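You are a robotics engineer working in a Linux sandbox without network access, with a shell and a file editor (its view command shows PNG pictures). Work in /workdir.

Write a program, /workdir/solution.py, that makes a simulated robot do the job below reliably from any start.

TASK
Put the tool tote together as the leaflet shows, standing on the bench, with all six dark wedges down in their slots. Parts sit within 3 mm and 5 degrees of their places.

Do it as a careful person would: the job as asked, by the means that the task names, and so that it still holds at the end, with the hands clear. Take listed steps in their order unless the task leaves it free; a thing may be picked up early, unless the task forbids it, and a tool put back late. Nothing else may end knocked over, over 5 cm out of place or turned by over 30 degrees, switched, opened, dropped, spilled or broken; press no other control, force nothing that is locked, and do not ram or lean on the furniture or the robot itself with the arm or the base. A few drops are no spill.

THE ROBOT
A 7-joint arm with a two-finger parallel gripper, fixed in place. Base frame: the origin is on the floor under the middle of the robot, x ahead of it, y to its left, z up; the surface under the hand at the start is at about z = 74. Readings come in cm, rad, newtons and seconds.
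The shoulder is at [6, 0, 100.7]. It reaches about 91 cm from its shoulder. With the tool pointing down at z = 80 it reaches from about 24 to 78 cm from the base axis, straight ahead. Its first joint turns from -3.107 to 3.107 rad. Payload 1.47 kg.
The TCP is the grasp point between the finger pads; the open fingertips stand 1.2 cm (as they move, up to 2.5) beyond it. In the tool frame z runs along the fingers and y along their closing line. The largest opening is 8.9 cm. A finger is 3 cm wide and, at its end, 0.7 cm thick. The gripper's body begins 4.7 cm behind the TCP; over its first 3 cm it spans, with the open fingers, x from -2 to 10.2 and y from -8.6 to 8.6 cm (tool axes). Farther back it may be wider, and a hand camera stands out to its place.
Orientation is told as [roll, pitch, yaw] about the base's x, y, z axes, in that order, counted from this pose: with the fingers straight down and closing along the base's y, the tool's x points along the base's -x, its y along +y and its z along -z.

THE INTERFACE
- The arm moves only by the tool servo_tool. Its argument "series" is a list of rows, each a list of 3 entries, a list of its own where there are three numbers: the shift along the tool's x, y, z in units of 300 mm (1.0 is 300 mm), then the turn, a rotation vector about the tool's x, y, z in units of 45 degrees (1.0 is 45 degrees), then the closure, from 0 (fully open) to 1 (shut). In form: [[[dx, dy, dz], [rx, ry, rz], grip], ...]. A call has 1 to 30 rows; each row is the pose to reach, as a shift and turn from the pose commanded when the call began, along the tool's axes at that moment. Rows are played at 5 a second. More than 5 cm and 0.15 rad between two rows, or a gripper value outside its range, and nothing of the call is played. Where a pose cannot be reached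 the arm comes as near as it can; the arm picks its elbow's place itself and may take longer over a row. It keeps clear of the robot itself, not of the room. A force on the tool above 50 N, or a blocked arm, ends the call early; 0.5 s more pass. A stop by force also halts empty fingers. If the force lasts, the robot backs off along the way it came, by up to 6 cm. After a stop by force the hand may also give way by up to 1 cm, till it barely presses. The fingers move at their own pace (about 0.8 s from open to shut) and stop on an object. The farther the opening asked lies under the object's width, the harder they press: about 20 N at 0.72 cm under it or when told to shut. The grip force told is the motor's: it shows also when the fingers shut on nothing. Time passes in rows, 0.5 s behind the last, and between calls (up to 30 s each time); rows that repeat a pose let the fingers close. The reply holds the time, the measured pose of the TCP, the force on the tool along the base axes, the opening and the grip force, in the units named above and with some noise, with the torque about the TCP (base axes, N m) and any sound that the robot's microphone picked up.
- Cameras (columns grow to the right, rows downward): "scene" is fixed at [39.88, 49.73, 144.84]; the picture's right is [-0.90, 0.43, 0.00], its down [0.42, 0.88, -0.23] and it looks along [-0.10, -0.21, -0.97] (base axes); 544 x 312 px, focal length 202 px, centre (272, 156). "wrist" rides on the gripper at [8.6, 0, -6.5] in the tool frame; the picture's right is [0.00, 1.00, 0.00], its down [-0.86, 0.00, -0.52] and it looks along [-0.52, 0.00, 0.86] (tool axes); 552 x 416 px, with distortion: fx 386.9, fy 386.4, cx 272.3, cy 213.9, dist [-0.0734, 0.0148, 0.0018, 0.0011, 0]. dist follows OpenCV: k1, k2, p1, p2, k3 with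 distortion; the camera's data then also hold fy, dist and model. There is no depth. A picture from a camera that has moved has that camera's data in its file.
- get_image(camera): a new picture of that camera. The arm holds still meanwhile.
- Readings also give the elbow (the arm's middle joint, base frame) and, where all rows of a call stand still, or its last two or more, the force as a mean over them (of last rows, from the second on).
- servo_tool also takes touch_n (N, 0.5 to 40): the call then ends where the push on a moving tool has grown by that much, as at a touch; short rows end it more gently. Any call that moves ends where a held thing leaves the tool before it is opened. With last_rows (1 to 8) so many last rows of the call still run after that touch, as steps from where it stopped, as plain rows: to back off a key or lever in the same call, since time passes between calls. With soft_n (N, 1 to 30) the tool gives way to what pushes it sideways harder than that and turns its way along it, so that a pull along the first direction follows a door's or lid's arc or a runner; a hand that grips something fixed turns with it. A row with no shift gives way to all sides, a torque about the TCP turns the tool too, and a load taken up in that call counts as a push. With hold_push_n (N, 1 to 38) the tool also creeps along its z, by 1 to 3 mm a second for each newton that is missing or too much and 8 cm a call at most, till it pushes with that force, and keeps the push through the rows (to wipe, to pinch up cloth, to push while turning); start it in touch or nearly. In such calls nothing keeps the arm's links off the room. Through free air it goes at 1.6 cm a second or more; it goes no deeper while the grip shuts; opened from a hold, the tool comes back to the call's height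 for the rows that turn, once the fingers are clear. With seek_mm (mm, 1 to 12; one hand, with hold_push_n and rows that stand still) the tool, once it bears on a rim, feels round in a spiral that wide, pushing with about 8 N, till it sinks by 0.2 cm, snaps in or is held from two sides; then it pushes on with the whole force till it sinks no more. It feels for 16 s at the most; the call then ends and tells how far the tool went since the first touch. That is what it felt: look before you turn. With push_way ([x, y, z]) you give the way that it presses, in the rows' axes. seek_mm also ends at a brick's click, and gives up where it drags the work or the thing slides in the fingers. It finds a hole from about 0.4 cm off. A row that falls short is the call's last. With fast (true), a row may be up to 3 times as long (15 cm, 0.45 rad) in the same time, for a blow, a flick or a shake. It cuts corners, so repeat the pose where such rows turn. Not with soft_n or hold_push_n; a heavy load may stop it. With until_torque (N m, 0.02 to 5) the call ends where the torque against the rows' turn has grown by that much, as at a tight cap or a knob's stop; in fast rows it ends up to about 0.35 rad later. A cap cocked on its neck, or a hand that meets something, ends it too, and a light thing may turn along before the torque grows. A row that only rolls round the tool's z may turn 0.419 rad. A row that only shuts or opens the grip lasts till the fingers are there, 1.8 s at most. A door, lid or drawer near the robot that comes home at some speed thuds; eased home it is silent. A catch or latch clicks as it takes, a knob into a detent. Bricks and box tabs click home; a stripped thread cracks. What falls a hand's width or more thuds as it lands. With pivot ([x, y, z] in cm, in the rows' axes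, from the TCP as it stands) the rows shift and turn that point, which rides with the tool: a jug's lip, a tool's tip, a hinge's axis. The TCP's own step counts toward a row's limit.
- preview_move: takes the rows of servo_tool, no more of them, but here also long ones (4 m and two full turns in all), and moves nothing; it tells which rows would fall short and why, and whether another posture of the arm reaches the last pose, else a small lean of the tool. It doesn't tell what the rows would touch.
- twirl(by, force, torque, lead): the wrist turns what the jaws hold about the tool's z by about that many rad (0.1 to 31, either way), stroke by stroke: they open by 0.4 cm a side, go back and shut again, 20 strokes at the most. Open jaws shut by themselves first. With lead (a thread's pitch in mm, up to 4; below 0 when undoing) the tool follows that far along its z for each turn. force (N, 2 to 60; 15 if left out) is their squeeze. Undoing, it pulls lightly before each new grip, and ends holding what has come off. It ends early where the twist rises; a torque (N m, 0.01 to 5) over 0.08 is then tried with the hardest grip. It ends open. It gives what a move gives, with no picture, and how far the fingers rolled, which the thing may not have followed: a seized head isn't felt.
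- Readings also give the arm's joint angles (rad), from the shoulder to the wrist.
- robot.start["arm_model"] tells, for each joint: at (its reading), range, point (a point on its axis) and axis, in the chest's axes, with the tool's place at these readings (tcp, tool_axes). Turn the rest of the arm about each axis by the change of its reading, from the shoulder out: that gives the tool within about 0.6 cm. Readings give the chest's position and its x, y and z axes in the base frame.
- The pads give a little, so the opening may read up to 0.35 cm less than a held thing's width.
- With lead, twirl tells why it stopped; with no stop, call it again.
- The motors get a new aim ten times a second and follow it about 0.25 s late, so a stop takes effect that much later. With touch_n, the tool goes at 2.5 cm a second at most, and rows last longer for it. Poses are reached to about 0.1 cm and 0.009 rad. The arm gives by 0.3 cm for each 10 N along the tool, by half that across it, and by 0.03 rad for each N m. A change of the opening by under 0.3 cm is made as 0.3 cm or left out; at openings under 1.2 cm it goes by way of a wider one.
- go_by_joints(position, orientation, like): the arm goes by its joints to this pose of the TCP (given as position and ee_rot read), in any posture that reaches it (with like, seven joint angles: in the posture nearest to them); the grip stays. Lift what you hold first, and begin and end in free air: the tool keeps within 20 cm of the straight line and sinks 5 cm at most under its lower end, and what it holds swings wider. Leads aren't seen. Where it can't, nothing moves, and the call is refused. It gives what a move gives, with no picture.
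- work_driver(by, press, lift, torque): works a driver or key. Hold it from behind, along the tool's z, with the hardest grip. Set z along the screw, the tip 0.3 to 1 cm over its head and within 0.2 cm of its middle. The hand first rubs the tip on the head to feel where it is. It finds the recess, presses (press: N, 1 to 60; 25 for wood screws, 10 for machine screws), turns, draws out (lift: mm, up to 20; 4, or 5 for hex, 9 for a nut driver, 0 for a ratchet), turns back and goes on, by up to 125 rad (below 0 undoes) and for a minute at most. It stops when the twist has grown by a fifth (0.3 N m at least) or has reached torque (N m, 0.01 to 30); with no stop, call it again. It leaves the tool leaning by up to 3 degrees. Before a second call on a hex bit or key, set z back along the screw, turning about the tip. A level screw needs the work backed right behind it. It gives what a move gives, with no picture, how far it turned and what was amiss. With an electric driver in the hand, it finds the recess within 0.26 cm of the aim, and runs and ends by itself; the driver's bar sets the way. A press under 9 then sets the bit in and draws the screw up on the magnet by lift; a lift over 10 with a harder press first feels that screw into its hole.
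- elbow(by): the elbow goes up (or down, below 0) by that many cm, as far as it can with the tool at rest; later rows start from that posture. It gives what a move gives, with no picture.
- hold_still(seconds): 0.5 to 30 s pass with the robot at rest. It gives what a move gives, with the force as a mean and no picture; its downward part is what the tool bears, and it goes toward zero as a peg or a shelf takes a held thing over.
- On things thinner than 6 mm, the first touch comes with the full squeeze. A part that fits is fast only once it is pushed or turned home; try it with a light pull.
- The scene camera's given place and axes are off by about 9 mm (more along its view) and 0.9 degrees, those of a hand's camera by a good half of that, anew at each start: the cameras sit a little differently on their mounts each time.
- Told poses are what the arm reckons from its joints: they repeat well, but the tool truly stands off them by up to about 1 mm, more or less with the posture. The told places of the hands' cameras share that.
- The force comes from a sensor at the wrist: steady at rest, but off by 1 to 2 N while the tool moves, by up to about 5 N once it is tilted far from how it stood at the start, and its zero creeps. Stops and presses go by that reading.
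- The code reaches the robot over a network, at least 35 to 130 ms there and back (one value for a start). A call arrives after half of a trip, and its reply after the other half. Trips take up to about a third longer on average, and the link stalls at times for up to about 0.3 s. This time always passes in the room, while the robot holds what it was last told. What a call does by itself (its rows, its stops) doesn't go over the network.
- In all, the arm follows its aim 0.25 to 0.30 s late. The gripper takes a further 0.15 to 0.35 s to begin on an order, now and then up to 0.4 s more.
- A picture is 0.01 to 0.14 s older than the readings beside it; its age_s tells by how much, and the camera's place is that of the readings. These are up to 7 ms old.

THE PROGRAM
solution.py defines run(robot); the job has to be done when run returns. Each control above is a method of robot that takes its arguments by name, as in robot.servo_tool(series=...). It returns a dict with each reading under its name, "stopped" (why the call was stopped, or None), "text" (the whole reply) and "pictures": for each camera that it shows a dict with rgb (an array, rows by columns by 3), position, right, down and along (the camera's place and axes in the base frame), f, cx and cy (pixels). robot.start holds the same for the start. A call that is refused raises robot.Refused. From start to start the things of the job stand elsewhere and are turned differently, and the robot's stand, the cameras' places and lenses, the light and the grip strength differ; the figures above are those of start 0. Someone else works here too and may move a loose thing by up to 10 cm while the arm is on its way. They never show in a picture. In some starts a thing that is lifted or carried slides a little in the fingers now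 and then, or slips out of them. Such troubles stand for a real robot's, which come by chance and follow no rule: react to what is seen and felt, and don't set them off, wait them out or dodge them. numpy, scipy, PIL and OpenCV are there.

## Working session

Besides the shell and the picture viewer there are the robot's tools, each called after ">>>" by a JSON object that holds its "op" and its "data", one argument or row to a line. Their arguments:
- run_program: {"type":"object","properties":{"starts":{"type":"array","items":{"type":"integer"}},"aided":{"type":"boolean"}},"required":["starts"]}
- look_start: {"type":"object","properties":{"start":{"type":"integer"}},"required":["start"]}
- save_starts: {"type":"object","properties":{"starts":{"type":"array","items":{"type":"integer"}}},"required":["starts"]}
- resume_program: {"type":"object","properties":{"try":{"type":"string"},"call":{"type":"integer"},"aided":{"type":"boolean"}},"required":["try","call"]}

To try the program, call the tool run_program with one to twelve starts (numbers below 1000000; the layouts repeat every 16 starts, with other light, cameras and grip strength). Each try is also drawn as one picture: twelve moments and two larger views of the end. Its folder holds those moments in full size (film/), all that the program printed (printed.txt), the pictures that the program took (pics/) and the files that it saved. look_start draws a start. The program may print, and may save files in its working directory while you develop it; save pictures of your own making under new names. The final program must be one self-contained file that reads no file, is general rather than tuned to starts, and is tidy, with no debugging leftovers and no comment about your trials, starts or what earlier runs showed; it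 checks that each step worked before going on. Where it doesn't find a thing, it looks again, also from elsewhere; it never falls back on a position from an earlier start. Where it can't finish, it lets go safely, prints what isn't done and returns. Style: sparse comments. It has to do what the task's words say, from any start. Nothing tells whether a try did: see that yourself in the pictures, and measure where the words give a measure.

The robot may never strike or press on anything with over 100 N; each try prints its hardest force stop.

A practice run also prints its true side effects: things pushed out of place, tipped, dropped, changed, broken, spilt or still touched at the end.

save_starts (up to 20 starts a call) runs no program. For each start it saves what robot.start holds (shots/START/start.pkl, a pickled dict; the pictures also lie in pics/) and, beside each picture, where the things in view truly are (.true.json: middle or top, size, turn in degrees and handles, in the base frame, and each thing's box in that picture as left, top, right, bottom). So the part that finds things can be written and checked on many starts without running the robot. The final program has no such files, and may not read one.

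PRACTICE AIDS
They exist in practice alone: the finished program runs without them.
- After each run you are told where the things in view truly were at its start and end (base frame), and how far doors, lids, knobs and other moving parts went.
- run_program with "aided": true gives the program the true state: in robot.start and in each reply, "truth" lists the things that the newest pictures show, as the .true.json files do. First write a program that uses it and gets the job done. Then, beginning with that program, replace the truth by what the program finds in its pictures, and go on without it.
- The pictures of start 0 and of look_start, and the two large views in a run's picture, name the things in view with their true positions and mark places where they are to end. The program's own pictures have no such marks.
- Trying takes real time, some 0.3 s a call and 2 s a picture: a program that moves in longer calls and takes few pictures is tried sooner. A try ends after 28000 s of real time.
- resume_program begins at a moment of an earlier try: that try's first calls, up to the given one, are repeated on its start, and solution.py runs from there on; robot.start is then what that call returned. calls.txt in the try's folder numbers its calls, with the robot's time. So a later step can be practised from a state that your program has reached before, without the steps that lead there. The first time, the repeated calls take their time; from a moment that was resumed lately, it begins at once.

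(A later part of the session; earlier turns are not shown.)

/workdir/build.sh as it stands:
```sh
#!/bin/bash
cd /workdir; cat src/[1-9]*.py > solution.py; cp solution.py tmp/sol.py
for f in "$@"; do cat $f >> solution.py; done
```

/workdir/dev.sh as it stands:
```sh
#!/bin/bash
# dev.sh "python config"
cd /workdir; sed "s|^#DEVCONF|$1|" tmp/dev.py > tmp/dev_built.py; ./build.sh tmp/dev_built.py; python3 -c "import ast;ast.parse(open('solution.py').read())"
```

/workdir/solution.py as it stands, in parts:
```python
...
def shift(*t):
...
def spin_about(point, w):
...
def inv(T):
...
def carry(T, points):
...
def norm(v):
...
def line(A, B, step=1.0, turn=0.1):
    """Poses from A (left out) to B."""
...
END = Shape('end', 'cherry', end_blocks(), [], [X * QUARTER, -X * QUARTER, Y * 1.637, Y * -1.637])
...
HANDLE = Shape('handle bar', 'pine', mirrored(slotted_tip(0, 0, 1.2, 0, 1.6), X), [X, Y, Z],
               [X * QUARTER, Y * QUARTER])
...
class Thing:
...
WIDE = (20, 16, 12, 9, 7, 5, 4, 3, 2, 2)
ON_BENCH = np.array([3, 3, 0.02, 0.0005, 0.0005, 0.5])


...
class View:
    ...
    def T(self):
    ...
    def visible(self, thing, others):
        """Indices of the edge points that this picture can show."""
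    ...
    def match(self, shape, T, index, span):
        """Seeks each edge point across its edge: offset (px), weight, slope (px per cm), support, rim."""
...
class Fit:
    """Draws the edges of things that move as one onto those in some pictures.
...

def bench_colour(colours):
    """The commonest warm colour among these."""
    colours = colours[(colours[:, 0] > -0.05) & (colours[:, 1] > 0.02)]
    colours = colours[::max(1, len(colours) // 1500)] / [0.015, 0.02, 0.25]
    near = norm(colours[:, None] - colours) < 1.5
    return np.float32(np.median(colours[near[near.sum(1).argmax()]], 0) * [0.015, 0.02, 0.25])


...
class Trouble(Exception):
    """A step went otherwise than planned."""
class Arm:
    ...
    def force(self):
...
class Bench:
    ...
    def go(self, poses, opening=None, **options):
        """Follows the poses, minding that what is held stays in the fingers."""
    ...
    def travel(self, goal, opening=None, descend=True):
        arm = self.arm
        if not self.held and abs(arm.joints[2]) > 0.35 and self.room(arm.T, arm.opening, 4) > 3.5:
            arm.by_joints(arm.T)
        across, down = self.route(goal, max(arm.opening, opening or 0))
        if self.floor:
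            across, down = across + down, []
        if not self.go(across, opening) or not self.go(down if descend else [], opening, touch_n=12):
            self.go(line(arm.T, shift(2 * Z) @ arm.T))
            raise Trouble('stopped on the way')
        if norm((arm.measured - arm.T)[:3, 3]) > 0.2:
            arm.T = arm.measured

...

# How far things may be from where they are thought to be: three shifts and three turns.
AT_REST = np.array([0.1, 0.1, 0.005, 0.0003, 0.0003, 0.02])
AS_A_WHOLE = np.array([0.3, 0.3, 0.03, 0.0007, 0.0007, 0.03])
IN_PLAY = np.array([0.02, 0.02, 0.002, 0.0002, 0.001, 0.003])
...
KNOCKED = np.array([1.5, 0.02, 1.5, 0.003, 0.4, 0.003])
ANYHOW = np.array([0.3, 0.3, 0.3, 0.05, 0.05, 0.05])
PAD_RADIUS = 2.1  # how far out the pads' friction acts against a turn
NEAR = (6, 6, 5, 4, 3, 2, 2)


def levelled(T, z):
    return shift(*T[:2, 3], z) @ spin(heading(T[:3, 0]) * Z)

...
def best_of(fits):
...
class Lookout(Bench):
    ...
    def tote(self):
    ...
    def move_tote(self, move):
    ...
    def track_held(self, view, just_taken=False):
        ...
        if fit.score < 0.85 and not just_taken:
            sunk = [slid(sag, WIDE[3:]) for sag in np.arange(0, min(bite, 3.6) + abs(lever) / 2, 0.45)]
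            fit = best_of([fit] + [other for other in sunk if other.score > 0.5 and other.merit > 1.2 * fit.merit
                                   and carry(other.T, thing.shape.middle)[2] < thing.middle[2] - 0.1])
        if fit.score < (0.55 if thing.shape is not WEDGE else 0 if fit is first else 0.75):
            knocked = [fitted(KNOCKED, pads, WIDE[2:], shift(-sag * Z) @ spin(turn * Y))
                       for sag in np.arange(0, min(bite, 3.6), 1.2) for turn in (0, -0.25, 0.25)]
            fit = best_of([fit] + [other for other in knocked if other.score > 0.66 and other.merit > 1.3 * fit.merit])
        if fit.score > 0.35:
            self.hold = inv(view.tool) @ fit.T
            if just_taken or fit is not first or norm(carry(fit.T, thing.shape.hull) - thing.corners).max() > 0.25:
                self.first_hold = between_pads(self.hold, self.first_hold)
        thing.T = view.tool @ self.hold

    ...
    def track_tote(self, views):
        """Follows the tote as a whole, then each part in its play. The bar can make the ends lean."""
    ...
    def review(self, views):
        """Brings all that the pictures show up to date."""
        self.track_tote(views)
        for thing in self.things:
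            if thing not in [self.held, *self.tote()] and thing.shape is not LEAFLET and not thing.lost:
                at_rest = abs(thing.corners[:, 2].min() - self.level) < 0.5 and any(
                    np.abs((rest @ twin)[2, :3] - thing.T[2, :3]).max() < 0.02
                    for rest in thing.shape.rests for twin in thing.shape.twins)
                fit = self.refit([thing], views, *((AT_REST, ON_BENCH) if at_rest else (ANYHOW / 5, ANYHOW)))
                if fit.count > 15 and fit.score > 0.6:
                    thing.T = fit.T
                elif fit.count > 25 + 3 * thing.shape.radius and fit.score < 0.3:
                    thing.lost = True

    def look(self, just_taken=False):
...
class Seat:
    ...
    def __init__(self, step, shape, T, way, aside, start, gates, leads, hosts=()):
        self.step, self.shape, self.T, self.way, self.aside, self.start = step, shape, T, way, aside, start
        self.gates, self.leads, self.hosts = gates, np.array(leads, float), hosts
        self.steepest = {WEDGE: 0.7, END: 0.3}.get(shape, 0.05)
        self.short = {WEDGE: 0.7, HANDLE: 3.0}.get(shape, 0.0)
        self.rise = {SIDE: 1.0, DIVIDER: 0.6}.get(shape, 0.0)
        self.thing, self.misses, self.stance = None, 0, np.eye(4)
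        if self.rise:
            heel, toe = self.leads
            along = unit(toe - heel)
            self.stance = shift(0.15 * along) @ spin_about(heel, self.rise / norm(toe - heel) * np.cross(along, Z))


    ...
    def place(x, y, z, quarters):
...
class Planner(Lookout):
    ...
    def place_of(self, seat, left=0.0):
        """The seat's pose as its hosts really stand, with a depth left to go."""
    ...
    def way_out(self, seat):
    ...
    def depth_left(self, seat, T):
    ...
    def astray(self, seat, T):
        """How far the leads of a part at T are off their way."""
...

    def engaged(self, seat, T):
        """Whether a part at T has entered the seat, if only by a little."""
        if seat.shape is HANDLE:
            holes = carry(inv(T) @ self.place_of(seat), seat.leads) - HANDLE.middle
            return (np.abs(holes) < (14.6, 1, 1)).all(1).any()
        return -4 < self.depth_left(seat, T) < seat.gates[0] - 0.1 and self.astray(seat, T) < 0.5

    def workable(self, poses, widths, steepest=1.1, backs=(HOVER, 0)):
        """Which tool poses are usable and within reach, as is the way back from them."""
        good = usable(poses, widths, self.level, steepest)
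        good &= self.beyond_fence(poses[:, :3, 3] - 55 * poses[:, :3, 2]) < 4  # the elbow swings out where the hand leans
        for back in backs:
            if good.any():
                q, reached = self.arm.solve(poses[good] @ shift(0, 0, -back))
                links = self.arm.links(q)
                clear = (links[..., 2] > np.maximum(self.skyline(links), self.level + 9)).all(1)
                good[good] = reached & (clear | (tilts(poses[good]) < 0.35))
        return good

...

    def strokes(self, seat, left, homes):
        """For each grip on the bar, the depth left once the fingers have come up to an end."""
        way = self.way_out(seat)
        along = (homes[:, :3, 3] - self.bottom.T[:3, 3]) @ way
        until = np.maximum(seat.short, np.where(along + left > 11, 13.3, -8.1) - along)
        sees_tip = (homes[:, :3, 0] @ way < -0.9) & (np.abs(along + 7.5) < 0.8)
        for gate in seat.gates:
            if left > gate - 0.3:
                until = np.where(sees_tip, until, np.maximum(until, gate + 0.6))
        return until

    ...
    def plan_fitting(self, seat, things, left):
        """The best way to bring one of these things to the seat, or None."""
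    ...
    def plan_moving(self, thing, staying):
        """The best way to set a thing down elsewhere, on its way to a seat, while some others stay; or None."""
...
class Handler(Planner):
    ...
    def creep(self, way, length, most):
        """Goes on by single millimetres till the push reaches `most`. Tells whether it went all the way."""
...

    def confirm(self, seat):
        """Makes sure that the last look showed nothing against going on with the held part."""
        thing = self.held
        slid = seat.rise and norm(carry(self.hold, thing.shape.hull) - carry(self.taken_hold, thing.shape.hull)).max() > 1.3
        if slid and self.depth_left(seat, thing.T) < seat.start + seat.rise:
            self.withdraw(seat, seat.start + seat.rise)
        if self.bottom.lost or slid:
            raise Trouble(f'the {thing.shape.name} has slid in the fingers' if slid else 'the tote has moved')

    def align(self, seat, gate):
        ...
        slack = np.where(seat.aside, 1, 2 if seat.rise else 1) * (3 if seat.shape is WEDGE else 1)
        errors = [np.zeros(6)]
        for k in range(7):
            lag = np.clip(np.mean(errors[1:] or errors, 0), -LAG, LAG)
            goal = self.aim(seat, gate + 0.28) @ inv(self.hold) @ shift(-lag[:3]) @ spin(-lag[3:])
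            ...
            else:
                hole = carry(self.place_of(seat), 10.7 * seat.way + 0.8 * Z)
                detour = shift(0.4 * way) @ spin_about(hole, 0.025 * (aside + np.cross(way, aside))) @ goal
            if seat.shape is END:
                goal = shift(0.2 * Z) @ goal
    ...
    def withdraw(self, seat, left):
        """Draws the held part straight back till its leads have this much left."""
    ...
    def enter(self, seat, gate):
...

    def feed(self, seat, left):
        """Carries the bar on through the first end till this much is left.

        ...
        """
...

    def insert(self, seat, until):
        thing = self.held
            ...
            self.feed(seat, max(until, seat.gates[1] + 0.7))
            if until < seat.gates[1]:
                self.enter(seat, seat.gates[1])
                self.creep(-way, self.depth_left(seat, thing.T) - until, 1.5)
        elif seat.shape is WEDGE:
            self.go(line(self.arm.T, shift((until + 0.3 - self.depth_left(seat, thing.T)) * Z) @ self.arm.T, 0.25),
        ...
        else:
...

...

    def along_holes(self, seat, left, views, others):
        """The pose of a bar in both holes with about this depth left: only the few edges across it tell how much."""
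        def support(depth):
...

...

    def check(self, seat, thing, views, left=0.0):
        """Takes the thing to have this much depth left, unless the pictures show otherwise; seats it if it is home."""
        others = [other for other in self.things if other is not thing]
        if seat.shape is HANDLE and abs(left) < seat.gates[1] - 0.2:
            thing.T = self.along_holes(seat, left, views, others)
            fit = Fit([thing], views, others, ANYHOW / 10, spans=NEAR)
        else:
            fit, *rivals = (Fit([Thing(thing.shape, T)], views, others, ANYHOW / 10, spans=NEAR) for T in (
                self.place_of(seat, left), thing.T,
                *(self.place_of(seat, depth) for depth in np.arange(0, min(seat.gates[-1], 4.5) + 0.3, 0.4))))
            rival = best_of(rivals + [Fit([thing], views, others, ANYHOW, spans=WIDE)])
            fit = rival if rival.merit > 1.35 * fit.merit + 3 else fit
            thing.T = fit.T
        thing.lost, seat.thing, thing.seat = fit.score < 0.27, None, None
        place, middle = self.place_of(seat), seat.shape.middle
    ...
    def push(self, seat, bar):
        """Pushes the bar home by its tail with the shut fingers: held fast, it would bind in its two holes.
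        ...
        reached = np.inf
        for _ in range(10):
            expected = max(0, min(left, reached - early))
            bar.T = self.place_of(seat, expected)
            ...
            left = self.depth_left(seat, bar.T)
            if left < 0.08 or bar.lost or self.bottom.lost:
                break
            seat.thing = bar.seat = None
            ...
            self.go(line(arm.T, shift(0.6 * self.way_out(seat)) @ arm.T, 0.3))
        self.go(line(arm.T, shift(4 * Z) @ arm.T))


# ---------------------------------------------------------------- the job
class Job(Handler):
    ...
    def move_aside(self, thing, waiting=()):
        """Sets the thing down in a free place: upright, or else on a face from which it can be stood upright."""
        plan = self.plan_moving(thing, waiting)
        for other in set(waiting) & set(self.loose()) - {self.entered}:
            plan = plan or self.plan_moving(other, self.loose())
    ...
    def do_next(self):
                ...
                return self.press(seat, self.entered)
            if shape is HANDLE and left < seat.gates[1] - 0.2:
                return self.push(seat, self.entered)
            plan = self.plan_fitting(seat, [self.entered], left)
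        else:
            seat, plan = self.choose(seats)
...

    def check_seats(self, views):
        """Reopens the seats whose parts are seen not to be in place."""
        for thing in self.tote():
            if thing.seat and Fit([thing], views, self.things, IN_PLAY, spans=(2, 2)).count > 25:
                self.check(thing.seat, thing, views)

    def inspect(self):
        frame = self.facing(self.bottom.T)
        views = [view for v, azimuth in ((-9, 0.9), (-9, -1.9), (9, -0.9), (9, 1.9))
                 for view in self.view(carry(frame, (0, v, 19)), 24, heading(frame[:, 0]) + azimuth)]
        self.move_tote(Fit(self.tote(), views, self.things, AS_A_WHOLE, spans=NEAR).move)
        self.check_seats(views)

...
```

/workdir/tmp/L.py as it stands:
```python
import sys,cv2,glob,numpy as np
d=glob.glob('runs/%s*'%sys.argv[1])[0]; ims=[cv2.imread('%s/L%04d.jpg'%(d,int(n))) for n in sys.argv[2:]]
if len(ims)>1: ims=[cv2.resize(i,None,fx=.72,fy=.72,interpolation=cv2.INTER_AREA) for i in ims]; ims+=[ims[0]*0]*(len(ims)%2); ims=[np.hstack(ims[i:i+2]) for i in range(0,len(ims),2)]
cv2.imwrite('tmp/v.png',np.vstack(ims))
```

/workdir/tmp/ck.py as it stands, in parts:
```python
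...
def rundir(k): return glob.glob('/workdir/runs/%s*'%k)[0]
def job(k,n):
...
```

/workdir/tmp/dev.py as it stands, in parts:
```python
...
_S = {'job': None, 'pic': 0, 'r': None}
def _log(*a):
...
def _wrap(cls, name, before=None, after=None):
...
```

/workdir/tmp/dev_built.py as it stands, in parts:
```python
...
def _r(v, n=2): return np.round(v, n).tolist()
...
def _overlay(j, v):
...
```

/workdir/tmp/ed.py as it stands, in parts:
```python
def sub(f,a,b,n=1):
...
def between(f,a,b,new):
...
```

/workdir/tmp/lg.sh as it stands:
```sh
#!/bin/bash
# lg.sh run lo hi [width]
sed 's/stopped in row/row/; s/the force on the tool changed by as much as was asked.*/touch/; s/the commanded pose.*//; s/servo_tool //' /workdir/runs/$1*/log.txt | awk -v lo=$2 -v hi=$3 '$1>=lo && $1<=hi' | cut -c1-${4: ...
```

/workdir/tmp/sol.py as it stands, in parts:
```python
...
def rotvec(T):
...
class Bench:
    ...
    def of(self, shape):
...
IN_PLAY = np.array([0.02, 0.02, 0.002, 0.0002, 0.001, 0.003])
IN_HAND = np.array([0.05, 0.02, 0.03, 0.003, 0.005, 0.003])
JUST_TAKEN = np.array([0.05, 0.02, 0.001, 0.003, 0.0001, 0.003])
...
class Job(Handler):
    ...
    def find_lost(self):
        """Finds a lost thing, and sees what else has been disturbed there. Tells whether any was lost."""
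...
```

```bash
cd /workdir; cat tmp/ed.py; cp -r src tmp/src_026; cat > tmp/e1.py <<'E'
exec(open('/workdir/tmp/ed.py').read())
sub(V, '''def bench_colour(colours):''', '''def lengthwise(fit, views, others):
    """A bar's long edges fit anywhere along it: this moves the fit to where the few edges across it do as well."""
    others = [other for other in others if other.shape is not HANDLE]

    def evidence(offset):
        bar, total = Thing(HANDLE, fit.T @ shift(offset * X)), -min(10, 12 * abs(offset))
        for view in views:
            index = view.visible(bar, others)
            if len(index):
                *_, support, rim = view.match(HANDLE, bar.T, index, 2)
                across = np.abs(HANDLE.along[index, 0]) < 0.5
                total += (support[across] - 0.3).sum() + 0.3 * (support[rim & ~across] - 0.45).sum()
        return total

    if fit.count < 20 or fit.score > 0.8:
        return fit
    offset = max(np.arange(-75, 76) * 0.06, key=evidence)
    return Fit([Thing(HANDLE, fit.T @ shift(offset * X))], views, others, ANYHOW / 10, spans=(3, 2, 2)) if offset else fit


def bench_colour(colours):''')
sub(V, '''ON_BENCH = np.array([3, 3, 0.02, 0.0005, 0.0005, 0.5])
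''', '''NEAR = (6, 6, 5, 4, 3, 2, 2)
# How far things may be from where they are thought to be: three shifts and three turns.
ON_BENCH = np.array([3, 3, 0.02, 0.0005, 0.0005, 0.5])
ANYHOW = np.array([0.3, 0.3, 0.3, 0.05, 0.05, 0.05])
''')
sub(L, '''# How far things may be from where they are thought to be: three shifts and three turns.
''', '')
sub(L, '''ANYHOW = np.array([0.3, 0.3, 0.3, 0.05, 0.05, 0.05])
''', '')
sub(L, '''NEAR = (6, 6, 5, 4, 3, 2, 2)
''', '')
sub(L, '''        if fit.score > 0.35:
            self.hold''', '''        if thing.shape is HANDLE:
            fit = lengthwise(fit, [view], others)
        if fit.score > 0.35:
            self.hold''')
sub(L, '''                if fit.count > 15 and fit.score > 0.6:
''', '''                if thing.shape is HANDLE:
                    fit = lengthwise(fit, views, self.things)
                if fit.count > 15 and fit.score > 0.6:
''')
sub(P, "HANDLE: 3.0}", "HANDLE: 2.6}")
between(P, "    def engaged(self", "    def workable", '''    def in_holes(self, seat, T):
        """For each end, whether a bar at T is in its hole."""
        holes = carry(inv(T) @ self.place_of(seat), seat.leads) - HANDLE.middle
        return (np.abs(holes) < (14.6, 0.8, 0.8)).all(1)

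    def engaged(self, seat, T):
        """Whether a part at T has entered the seat, if only by a little."""
        if seat.shape is HANDLE:
            return self.in_holes(seat, T).any()
        return -4 < self.depth_left(seat, T) < seat.gates[0] - 0.1 and self.astray(seat, T) < 0.5

''')
sub(B, '''        if not self.go(across, opening) or not self.go(down if descend else [], opening, touch_n=12):
''', '''        here = arm.T
        lift = list(itertools.takewhile(lambda T: norm((T - here)[:3, 3]) < 3, across)) if self.held else []
        if not self.go(lift, touch_n=10):
            self.go(line(arm.T, here, 0.5))
            raise Trouble(f'the {self.held.shape.name} is caught')
        if not self.go(across[len(lift):], opening) or not self.go(down if descend else [], opening, touch_n=12):
''')
sub(J, '''                hole = carry(self.place_of(seat), 10.7 * seat.way + 0.8 * Z)
                detour = shift(0.4 * way) @ spin_about(hole, 0.025 * (aside + np.cross(way, aside))) @ goal
''', '''                detour = shift(0.4 * way) @ self.pivoting(seat, 0.025, 0.025) @ goal
''')
sub(J, '''    def confirm(self, seat):''', '''    def pivoting(self, seat, dip, swing=0.0):
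        """A turn of the bar in its first hole."""
        hole = carry(self.place_of(seat), 10.7 * seat.way + 0.8 * Z)
        return spin_about(hole, dip * np.cross(self.way_out(seat), Z) + swing * Z)

    def confirm(self, seat):''')
between(J, "    def feed(self", "    def insert(self", '''    def stir(self, T, way):
        """Frees a bar that binds by small moves across its way."""
        sides = 0 * Z, np.cross(way, Z), np.cross(Z, way), Z, -Z, 0 * Z
        self.go([shift(0.15 * side) @ T for side in sides for _ in range(2)] + [T])

    def feed(self, seat, left):
        """Carries the bar on through the first end till this much is left, or the fingers come up to an end.

        An end that it rubs leans over and binds it: so it goes tip down, and is eased where it binds.
        """
        arm, bar, rest, snags, way = self.arm, self.held, self.arm.force(), 0, self.way_out(seat)
        while True:
            now = self.depth_left(seat, bar.T)
            stride = min(3, now - left, self.stroke_from(seat, arm.T))
            if stride < 0.3:
                return
            if snags > 8 or self.bottom.lost:
                raise Trouble('the handle bar sticks')
            start, goal = (self.pivoting(seat, 0.03) @ self.place_of(seat, depth) @ inv(self.hold)
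                           for depth in (now, now - stride))
            self.go(line(arm.T, start, 0.4) + line(start, goal, 0.25), touch_n=2.5)
            if (arm.force() - rest) @ way > 1.5:
                self.stir(shift(0.5 * way) @ arm.T, way)
            self.look()
            snags += self.depth_left(seat, bar.T) > now - 0.5

    def thread(self, seat, left):
        """Brings the bar's tip through the second end. Where it catches, the end leans away and holds the push."""
        arm, way = self.arm, self.way_out(seat)
        self.withdraw(seat, seat.gates[1] + 0.6)
        self.enter(seat, seat.gates[1])
        rest = arm.force()
        for _ in range(round((self.depth_left(seat, self.held.T) - left) / 0.1)):
            self.go([shift(-0.1 * way) @ arm.T] * 4)
            if (arm.felt - rest) @ way > 0.8:
                self.stir(arm.T, way)
                if (arm.felt - rest) @ way > 2:
                    break

''')
sub(J, '''            if until < seat.gates[1]:
                self.enter(seat, seat.gates[1])
                self.creep(-way, self.depth_left(seat, thing.T) - until, 1.5)
''', '''            if until < seat.gates[1] and self.depth_left(seat, thing.T) < seat.gates[1] + 1.2:
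                self.thread(seat, until)
''')
between(J, "    def along_holes(self", "        thing.lost, seat.thing, thing.seat =", '''    def check(self, seat, thing, views, left=0.0):
        """Takes the thing to have this much depth left, unless the pictures show otherwise; seats it if it is home."""
        others, expected = [other for other in self.things if other is not thing], self.place_of(seat, left)
        if seat.shape is HANDLE:  # in one hole only, it hangs tip down or tail down
            guesses = [self.pivoting(seat, dip) @ expected for dip in (0.06, -0.09)]
        else:
            guesses = [thing.T] + [self.place_of(seat, depth) for depth in np.arange(0, min(seat.gates[-1], 4.5) + 0.3, 0.4)]
        fits = [Fit([Thing(thing.shape, T)], views, others, ANYHOW / 10, spans=NEAR) for T in [expected, *guesses]]
        fits.append(Fit([thing], views, others, ANYHOW, spans=WIDE))
        fit, *rivals = (lengthwise(fit, views, others) if seat.shape is HANDLE else fit for fit in fits)
        fit = best_of([fit] + [rival for rival in rivals if rival.merit > 1.35 * fit.merit + 3])
        thing.T = fit.T
''')
sub(J, '''        for _ in range(10):
            expected''', '''        for _ in range(6):
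            expected''')
sub(J, '''            if left < 0.08 or bar.lost or self.bottom.lost:
''', '''            if left < 0.08 or bar.lost or self.bottom.lost or not self.in_holes(seat, bar.T).all():
''')
sub(J, '''        self.go(line(arm.T, shift(4 * Z) @ arm.T))

''', '''        seat.misses += not seat.thing
        self.go(line(arm.T, shift(4 * Z) @ arm.T))

''')
sub(J, '''            if shape is HANDLE and left < seat.gates[1] - 0.2:
                return self.push(seat, self.entered)
            plan = self.plan_fitting(seat, [self.entered], left)
''', '''            if shape is HANDLE and self.in_holes(seat, self.entered.T).all() and seat.misses % 4 < 3:
                return self.push(seat, self.entered)
            plan = self.plan_fitting(seat, [self.entered], max(left, seat.gates[1]) if shape is HANDLE else left)
            seat.misses += not plan
''')
sub(J, '''        plan = self.plan_moving(thing, waiting)
''', '''        if thing.shape is HANDLE and len(self.tote()) > 2 and self.engaged(self.steps[4][0], thing.T):
            raise Trouble('the handle bar is in the way')
        plan = self.plan_moving(thing, waiting)
''')
between(J, "    def check_seats(self", "    def inspect(self", '''    def check_seats(self, views):
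        """Reopens the seats whose parts are seen not to be in place. An end cannot leave its place once it is wedged."""
        wedges = [seat.thing for seat in self.steps[1] if seat.thing]
        for thing in self.tote() if self.tote_seen else ():
            wedged = thing.shape is END and any(norm(wedge.middle - thing.middle) < 10 for wedge in wedges)
            if thing.seat and not wedged and Fit([thing], views, self.things, IN_PLAY, spans=(2, 2)).count > 25:
                self.check(thing.seat, thing, views)

''')
sub(J, '''        self.move_tote(Fit(self.tote(), views, self.things, AS_A_WHOLE, spans=NEAR).move)
''', '''        self.track_tote(views)
''')
between(P, "    def strokes(self", "        sees_tip =", '''    def stroke_from(self, seat, tool):
        """How far the fingers can carry the bar from here before they come up to an end."""
        along = (tool[..., :3, 3] - self.bottom.T[:3, 3]) @ self.way_out(seat)
        return along - np.where(along > 11, 13.3, -8.1)

    def strokes(self, seat, left, homes):
        """For each grip on the bar, the depth that is left at the end of its stroke."""
        way = self.way_out(seat)
        along = (homes[:, :3, 3] - self.bottom.T[:3, 3]) @ way
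        until = np.maximum(seat.short, left - self.stroke_from(seat, shift(left * way) @ homes))
''')
E
python3 tmp/e1.py && ./dev.sh "MAX_TROUBLE=8" && grep -n "def pivoting" -B2 -A6 solution.py | head -20
```

```text
def sub(f,a,b,n=1):
    s=open(f).read(); assert s.count(a)>=1,(f,a); open(f,'w').write(s.replace(a,b) if n==0 else s.replace(a,b,n))
def between(f,a,b,new):
    s=open(f).read(); i=s.index(a); k=s.index(b,i) if b else len(s); open(f,'w').write(s[:i]+new+s[k:])
G,V,A,B,L,P,J,D='src/10_geom.py','src/20_vision.py','src/30_arm.py','src/40_bench.py','src/45_lookout.py','src/50_plan.py','src/60_job.py','tmp/dev.py'
1978-        return shift(offset) @ self.place_of(seat, left) @ seat.stance
1979-
1980:    def pivoting(self, seat, dip, swing=0.0):
1981-        """A turn of the bar in its first hole."""
1982-        hole = carry(self.place_of(seat), 10.7 * seat.way + 0.8 * Z)
1983-        return spin_about(hole, dip * np.cross(self.way_out(seat), Z) + swing * Z)
1984-
1985-    def confirm(self, seat):
1986-        """Makes sure that the last look showed nothing against going on with the held part."""
```

```bash
cd /workdir; export OMP_NUM_THREADS=1; cat > tmp/e1.py <<'E'
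exec(open('/workdir/tmp/ed.py').read())
sub(V, "    if fit.count < 20 or fit.score > 0.8:\n", "    if fit.count < 20 or evidence(0) > 40 * len(views):\n")
sub(J, '''        self.track_tote(views)
        self.check_seats(views)
''', '''        self.track_tote(views)
        self.check_seats(views)
        self.find_lost()
''')
E
python3 tmp/e1.py && ./dev.sh "MAX_TROUBLE=8"; cat > tmp/b4.py <<'E'
exec(open('/workdir/tmp/ck.py').read()); _log=lambda *a:0
import time
for s in range(222,234):
    run='026_start%d'%s; on=False; rows=[]
    for l in open(rundir(run)+'/log.txt'):
        if '== next' in l: on='handle' in l
        if on and ' check ' in l: rows.append((int(l.split()[0]),l))
    txt=''
    for n,l in rows[:7]:
        if not os.path.exists(rundir(run)+'/K%04d.pkl'%n): continue
        j=job(run,n); bar=j.of(HANDLE)[0]; seat=j.steps[4][0]
        v=view(run,n,j); t=time.time()
        exp=j.depth_left(seat,bar.T); old=float(l.split('[')[1].split(',')[0])*seat.way[0]
        j.check(seat,bar,[v],max(0,exp+0.3 if exp<4 else exp))
        txt+=' | %d %.2f>%.2f %s%s%s %.0fs'%(n,old,j.depth_left(seat,bar.T),''.join('ox'[int(k)] for k in j.in_holes(seat,bar.T)),' S' if seat.thing else '',' L' if bar.lost else '',time.time()-t)
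    print(s,txt,flush=True)
E
python3 tmp/b4.py
```

```text
222  | 599 21.04>20.72 xo 2s | 629 4.60>4.77 xo 2s | 660 3.06>2.97 xx 6s | 665 3.06>2.94 xx 4s | 668 0.34>0.29 xx 4s | 671 0.19>0.12 xx S 4s | 674 0.15>0.04 xx S 4s
223  | 661 20.66>20.68 ox 2s | 722 4.56>4.79 ox 3s | 757 2.75>2.95 xx 6s | 762 2.75>2.73 xx 2s | 765 0.31>0.28 xx 3s | 768 0.08>0.04 xx S 3s
224  | 583 21.12>21.02 xo 2s | 612 4.54>4.65 xo 2s | 644 3.53>3.71 xx 4s | 648 3.59>3.63 xx 4s | 651 0.10>0.18 xx 4s | 654 -0.16>-0.07 xx S 4s
225  | 810 21.31>21.07 ox 1s | 844 4.43>4.69 ox 2s | 878 2.92>2.96 xx 5s | 882 2.80>2.83 xx 3s | 885 0.35>0.31 xx 3s | 888 -0.01>-0.02 xx S 3s
226  | 669 19.80>21.16 ox 5s | 699 5.51>7.94 ox 6s | 735 3.99>5.27 ox 6s | 741 5.47>5.29 ox 4s | 744 4.43>5.36 ox 4s | 747 4.56>5.42 ox 4s | 750 3.21>3.74 ox 5s
227  | 885 21.24>20.91 xo 2s | 918 4.51>4.69 xo 3s | 949 2.99>2.99 xx 6s | 953 2.76>2.71 xx 3s | 956 0.34>0.21 xx 4s | 959 0.04>-0.13 xx 4s
228  | 622 20.95>20.69 ox 2s | 658 4.33>4.88 ox 3s | 688 3.30>3.30 xx 4s | 692 3.30>3.28 xx 3s | 695 0.27>0.27 xx 4s | 698 -0.06>-0.06 xx S 4s
229  | 628 21.28>21.00 ox 2s | 661 4.24>4.44 ox 2s | 700 3.20>3.11 xx 7s | 704 3.08>2.97 xx 6s | 707 0.28>0.15 xx 4s | 710 -0.05>-0.14 xx S 4s | 810 0.07>0.09 xx S 3s
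230  | 667 20.99>20.72 xo 2s | 696 4.45>4.66 xo 1s | 730 2.15>3.05 xx 5s | 735 2.97>2.94 xx 4s | 738 0.31>0.28 xx 3s | 741 -0.06>-0.08 xx S 3s
231  | 674 21.31>21.01 ox 2s | 740 4.79>5.29 ox 3s | 772 2.72>3.05 xx 4s | 776 3.08>3.00 xx 3s | 779 0.33>0.27 xx 3s | 782 0.03>-0.04 xx S 3s
232  | 720 20.85>20.86 ox 1s | 752 4.37>4.87 ox 2s | 782 3.02>2.97 xx 3s | 787 3.01>2.95 xx 4s | 790 0.24>0.17 xx 3s | 793 -0.05>-0.10 xx S 3s
233  | 567 20.95>20.70 xo 2s | 597 4.66>4.82 xo 2s | 628 3.58>3.91 xo 7s | 633 3.79>3.84 xo 5s | 636 3.10>3.17 xo 5s | 639 3.07>3.45 xo 4s | 642 3.08>3.43 xo 4s
```

```bash
cd /workdir; export OMP_NUM_THREADS=1; cat > tmp/b5.py <<'E'
exec(open('/workdir/tmp/ck.py').read()); _log=lambda *a:0
def along_holes(self, seat, left, views, others):
    def support(depth):
        T, good = self.place_of(seat, depth), [np.zeros(10)]
        for view in views:
            index = view.visible(Thing(HANDLE, T), others)
            index = index[np.abs(HANDLE.along[index, 0]) < 0.5]
            good += [view.match(HANDLE, T, index, 2)[3]] if len(index) else []
        return np.concatenate(good).mean() - 0.06 * abs(depth - left)
    return max(left + np.arange(-50, 51) * 0.04, key=support)
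for s,n in ((222,671),(222,674),(223,768),(224,651),(224,654),(225,888),(227,956),(227,959),(228,698),(229,707),(229,710),(230,741),(231,782),(232,793)):
    run='026_start%d'%s
    j=job(run,n); bar=j.of(HANDLE)[0]; seat=j.steps[4][0]; v=view(run,n,j); others=[t for t in j.things if t is not bar]
    old=along_holes(j,seat,0,[v],others)
    P=j.place_of(seat)
    f=Fit([Thing(HANDLE,j.place_of(seat,old))],[v],others,np.array([.3,.001,.001,1e-4,1e-4,1e-4]),P,(3,2,2))
    j.check(seat,bar,[v],0); off=inv(P)@bar.T
    print(s,n,'old %.2f locked %.2f (%.2f) new %.2f'%(old,j.depth_left(seat,f.T),f.score,j.depth_left(seat,bar.T)),_r(carry(off,HANDLE.middle)-HANDLE.middle),_r(rotvec(off),3),'place',_r((inv(j.bottom.T@seat.T)@P)[:3,3]*[seat.way[0],1,1]),bool(seat.thing))
E
python3 tmp/b5.py
```

```text
222 671 old 0.12 locked 0.11 (0.73) new 0.05 [0.05, 0.02, 0.0] [-0.0, 0.0, 0.006] place [0.09, -0.03, 0.0] True
222 674 old 0.08 locked 0.08 (0.74) new 0.03 [0.03, 0.01, -0.0] [0.0, -0.0, 0.004] place [0.09, -0.03, 0.0] True
223 768 old 0.04 locked 0.05 (0.76) new 0.03 [-0.03, 0.02, 0.0] [-0.0, 0.0, -0.002] place [0.04, -0.02, 0.0] True
224 651 old 0.20 locked 0.18 (0.53) new 0.17 [0.17, 0.01, -0.0] [-0.002, 0.003, 0.0] place [-0.1, 0.06, 0.0] False
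224 654 old -0.08 locked -0.07 (0.52) new -0.08 [-0.08, 0.01, 0.0] [0.0, -0.0, -0.001] place [-0.08, 0.05, 0.0] True
225 888 old 0.00 locked -0.01 (0.50) new -0.02 [0.02, -0.01, -0.0] [0.0, 0.0, -0.001] place [0.02, 0.0, 0.0] True
227 956 old 0.28 locked 0.30 (0.13) new 0.21 [0.21, 0.3, -0.44] [0.01, 0.001, 0.007] place [0.04, -0.02, -0.0] False
227 959 old -0.04 locked -0.03 (0.02) new -0.13 [-0.13, 0.27, -0.43] [0.019, 0.005, 0.008] place [0.07, -0.01, -0.0] False
228 698 old -0.04 locked -0.04 (0.59) new -0.04 [0.04, 0.0, 0.0] [0.0, -0.0, 0.001] place [-0.02, -0.0, -0.0] True
229 707 old 0.20 locked 0.19 (0.62) new 0.18 [-0.18, 0.01, -0.01] [-0.001, -0.003, -0.0] place [0.08, 0.03, 0.0] False
229 710 old -0.12 locked -0.12 (0.53) new -0.20 [0.2, 0.19, -0.16] [0.021, -0.007, -0.006] place [0.07, 0.02, 0.0] False
230 741 old -0.08 locked -0.08 (0.26) new -0.15 [-0.15, 0.18, -0.21] [0.008, 0.005, 0.007] place [0.02, 0.07, 0.0] False
231 782 old -0.04 locked -0.02 (0.59) new -0.02 [0.02, 0.0, 0.0] [-0.0, -0.0, -0.0] place [0.05, 0.06, -0.0] True
232 793 old -0.08 locked -0.08 (0.58) new -0.06 [0.06, -0.01, -0.0] [-0.0, 0.0, 0.003] place [0.03, -0.0, -0.0] True
```

```bash
cd /workdir; python3 tmp/L.py 026_start227 953 959; python3 -c "
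import cv2; im=cv2.imread('tmp/v.png'); print(im.shape); cv2.imwrite('tmp/v.png', cv2.resize(im,None,fx=.8,fy=.8))"; bash tmp/lg.sh 026_start227 949 960 140 | grep look
```

```text
(599, 1590, 3)
 949 look  bar left 3.00 tote 0.79/489 [50.83, 37.28, 73.99] [0.0, 0.0] 
 953 look  bar left 2.70 tote 0.63/198 [50.72, 37.42, 74.02] [-0.0, -0.0] 
 956 look  bar left 0.21 tote 0.73/327 [50.72, 37.42, 74.04] [-0.0, -0.001] 
 959 look  bar left -0.13 tote 0.73/326 [50.72, 37.39, 74.04] [0.0, -0.0] 
```

View /workdir/tmp/v.png

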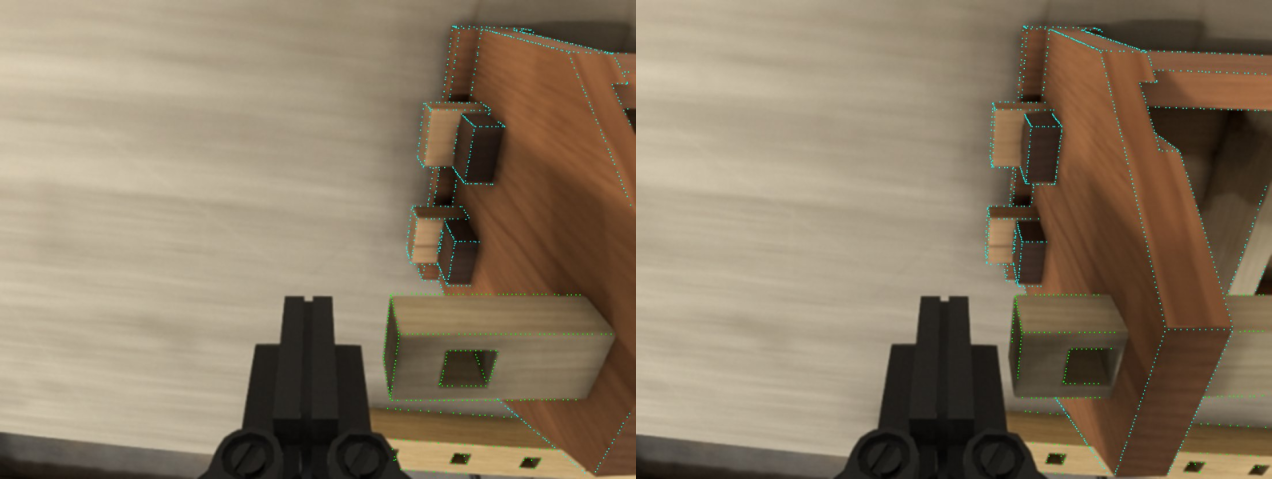

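```bash
cd /workdir; export OMP_NUM_THREADS=1; cat > tmp/b6.py <<'E'
exec(open('/workdir/tmp/ck.py').read()); _log=lambda *a:0
ims=[]
for s,n in ((227,959),(230,741)):
    run='026_start%d'%s
    j=job(run,n); bar=j.of(HANDLE)[0]; seat=j.steps[4][0]; v=view(run,n,j); others=[t for t in j.things if t is not bar]
    print(_r(j.arm.camera.offset[:3,3]), j.level, [(_r((inv(j.bottom.T@t.seat.T)@t.T)[:3,3]),_r(rotvec(inv(j.bottom.T@t.seat.T)@t.T),3)) for t in j.of(END)])
    bar.T=j.place_of(seat,-0.04)
    f=Fit([bar],[v],others,np.array([.3,.001,.001,1e-4,1e-4,1e-4]),bar.T,(3,2,2)); print(f.count,f.total,f.score)
    ims.append(_overlay(j,v)[400:760,560:1104])
cv2.imwrite('/workdir/tmp/v.png',np.hstack(ims))
E
python3 tmp/b6.py
```

```text
[0.21, 0.38, -0.3] 74.06089136528847 [([0.03, -0.03, 0.0], [-0.0, 0.0, 0.001]), ([-0.11, -0.01, -0.0], [-0.0, 0.0, -0.002])]
45 73.73682783493908 0.022471775632220234
[0.27, 0.12, 1.03] 73.97226967089826 [([-0.13, -0.02, 0.0], [0.0, 0.0, -0.001]), ([-0.09, 0.12, -0.0], [0.0, -0.0, -0.0])]
41 81.35293481824448 0.3567881779528564
```

View /workdir/tmp/v.png

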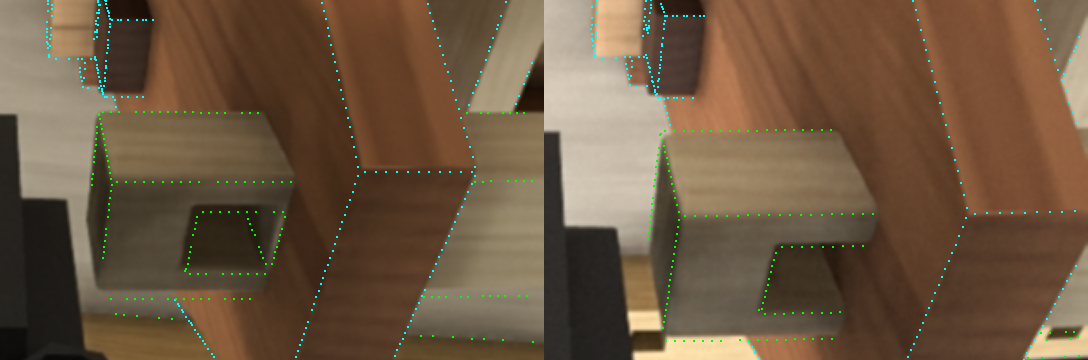

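```bash
cd /workdir; export OMP_NUM_THREADS=1; cat > tmp/e1.py <<'E'
exec(open('/workdir/tmp/ed.py').read())
sub(J, '''        thing.T = fit.T
        thing.lost, seat.thing''', '''        thing.T = fit.T
        if seat.shape is HANDLE and self.in_holes(seat, fit.T).all():
            thing.T = self.place_of(seat, self.depth_left(seat, fit.T))
            thing.T = Fit([thing], views, others, IN_HOLES, thing.T, NEAR).T
        thing.lost, seat.thing''')
sub(L, "IN_HAND = ", "IN_HOLES = np.array([0.3, 0.001, 0.001, 0.0001, 0.0001, 0.0001])\nIN_HAND = ")
E
python3 tmp/e1.py && ./dev.sh "MAX_TROUBLE=8"; python3 tmp/b5.py | cut -c1-130
```

```text
222 671 old 0.12 locked 0.11 (0.73) new 0.10 [0.1, -0.0, 0.0] [-0.0, -0.0, -0.0] place [0.09, -0.03, 0.0] True
222 674 old 0.08 locked 0.08 (0.74) new 0.07 [0.07, -0.0, -0.0] [0.0, -0.0, -0.0] place [0.09, -0.03, 0.0] True
223 768 old 0.04 locked 0.05 (0.76) new 0.05 [-0.05, -0.0, 0.0] [-0.0, 0.0, 0.0] place [0.04, -0.02, 0.0] True
224 651 old 0.20 locked 0.18 (0.53) new 0.17 [0.17, -0.0, -0.0] [0.0, 0.0, -0.0] place [-0.1, 0.06, 0.0] False
224 654 old -0.08 locked -0.07 (0.52) new -0.07 [-0.07, -0.0, 0.0] [0.0, -0.0, -0.0] place [-0.08, 0.05, 0.0] True
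225 888 old 0.00 locked -0.01 (0.50) new -0.01 [0.01, -0.0, -0.0] [0.0, 0.0, 0.0] place [0.02, 0.0, 0.0] True
227 956 old 0.28 locked 0.30 (0.13) new 0.30 [0.3, -0.0, -0.0] [0.0, 0.0, -0.0] place [0.04, -0.02, -0.0] False
227 959 old -0.04 locked -0.03 (0.02) new -0.03 [-0.03, -0.0, 0.0] [-0.0, 0.0, -0.0] place [0.07, -0.01, -0.0] True
228 698 old -0.04 locked -0.04 (0.59) new -0.04 [0.04, -0.0, 0.0] [-0.0, -0.0, 0.0] place [-0.02, -0.0, -0.0] True
229 707 old 0.20 locked 0.19 (0.62) new 0.18 [-0.18, -0.0, -0.0] [0.0, -0.0, 0.0] place [0.08, 0.03, 0.0] False
229 710 old -0.12 locked -0.12 (0.53) new -0.12 [0.12, -0.0, -0.0] [0.0, 0.0, 0.0] place [0.07, 0.02, 0.0] True
230 741 old -0.08 locked -0.08 (0.26) new -0.08 [-0.08, -0.0, -0.0] [0.0, -0.0, 0.0] place [0.02, 0.07, 0.0] True
231 782 old -0.04 locked -0.02 (0.59) new -0.02 [0.02, -0.0, 0.0] [0.0, 0.0, 0.0] place [0.05, 0.06, -0.0] True
232 793 old -0.08 locked -0.08 (0.58) new -0.08 [0.08, -0.0, -0.0] [-0.0, -0.0, 0.0] place [0.03, -0.0, -0.0] True
```

```bash
cd /workdir; cat >> tmp/dev.py <<'E'
_wrap(Job, 'thread', lambda j, s, l: (_log('thread'), _S.update(F=[])), lambda j, o, s, l: _log('  threaded', _r(j.depth_left(s, j.held.T)), [_r(f @ j.bottom.T[:3, :3], 1) for f, g in _S['F'][-3:]], [_r(f @ j.way_out(s), 1) for f, g in _S['F']]))
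_wrap(Job, 'stir', lambda j, *a: _log('  stir'))
_lw = lengthwise
def lengthwise(fit, views, others):
    o = _lw(fit, views, others); d = (inv(fit.T) @ o.T)[0, 3]
    if abs(d) > 0.3: _log('  lengthwise', _r(d), _r(fit.score), _r(o.score))
    return o
E
./dev.sh "RESUME='/workdir/runs/026_start233/S0597.pkl'; MAX_TROUBLE=4"
```

```text
(no output)
```

>>> {"op": "resume_program", "data": {
  "try": "026_start233",
  "call": 597
}}

```text
start 233: the program ran to its end; ended at 1493 s after 143 calls; force stops 0; side effects: none; picture: runs/027_start233/film.png
truly, at the start (base frame, cm): tote bottom middle [53.1, -9.2, 76.0], turned 117.0 degrees; tote end middle [51.0, 15.3, 82.2], turned -89.0 degrees; tote end middle [51.0, -30.4, 82.2], turned 108.0 degrees; grooved side middle [38.1, 23.0, 76.7], turned -4.0 degrees; grooved side middle [54.0, -39.4, 76.7], turned -1.0 degrees; tote divider middle [47.5, 9.4, 76.0], turned 14.0 degrees; tote divider middle [50.8, -43.9, 76.0], turned 16.0 degrees; handle bar middle [38.6, -20.0, 74.8], turned -91.0 degrees; tusk wedge middle [32.8, 15.0, 76.1], turned -46.0 degrees; tusk wedge middle [39.1, 9.6, 76.1], turned 137.0 degrees; tusk wedge middle [28.5, -35.9, 76.1], turned 124.0 degrees; tusk wedge middle [34.1, -18.4, 76.1], turned -144.0 degrees; tusk wedge middle [34.3, 10.5, 76.1], turned 82.0 degrees; tusk wedge middle [35.5, -44.8, 76.1], turned -35.0 degrees; key stand middle [29.2, -7.0, 75.4], turned -90.0 degrees; leaflet middle [77.9, -10.4, 87.3], turned -91.0 degrees
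truly, at the end (base frame, cm): tote bottom middle [52.6, -9.3, 76.0], turned 106.0 degrees; tote end middle [49.6, 1.1, 82.2], turned -74.0 degrees; tote end middle [55.6, -19.7, 82.2], turned 107.0 degrees; grooved side middle [47.3, -11.1, 79.3], turned -74.0 degrees; grooved side middle [58.0, -7.7, 79.3], turned 106.0 degrees; tote divider middle [51.7, -6.1, 80.0], turned 17.0 degrees; tote divider middle [53.7, -12.6, 80.0], turned 17.0 degrees; handle bar middle [52.6, -9.3, 88.2], turned 106.0 degrees; tusk wedge middle [49.2, 2.3, 88.9], turned 106.0 degrees; tusk wedge middle [53.5, -21.7, 77.9], turned 107.0 degrees; tusk wedge middle [58.5, -20.2, 77.9], turned 106.0 degrees; tusk wedge middle [56.0, -20.9, 88.9], turned -73.0 degrees; leaflet middle [77.9, -10.4, 87.3], turned -91.0 degrees; key stand middle [29.2, -7.0, 75.4], turned -90.0 degrees
seated 13 cpu 72
```

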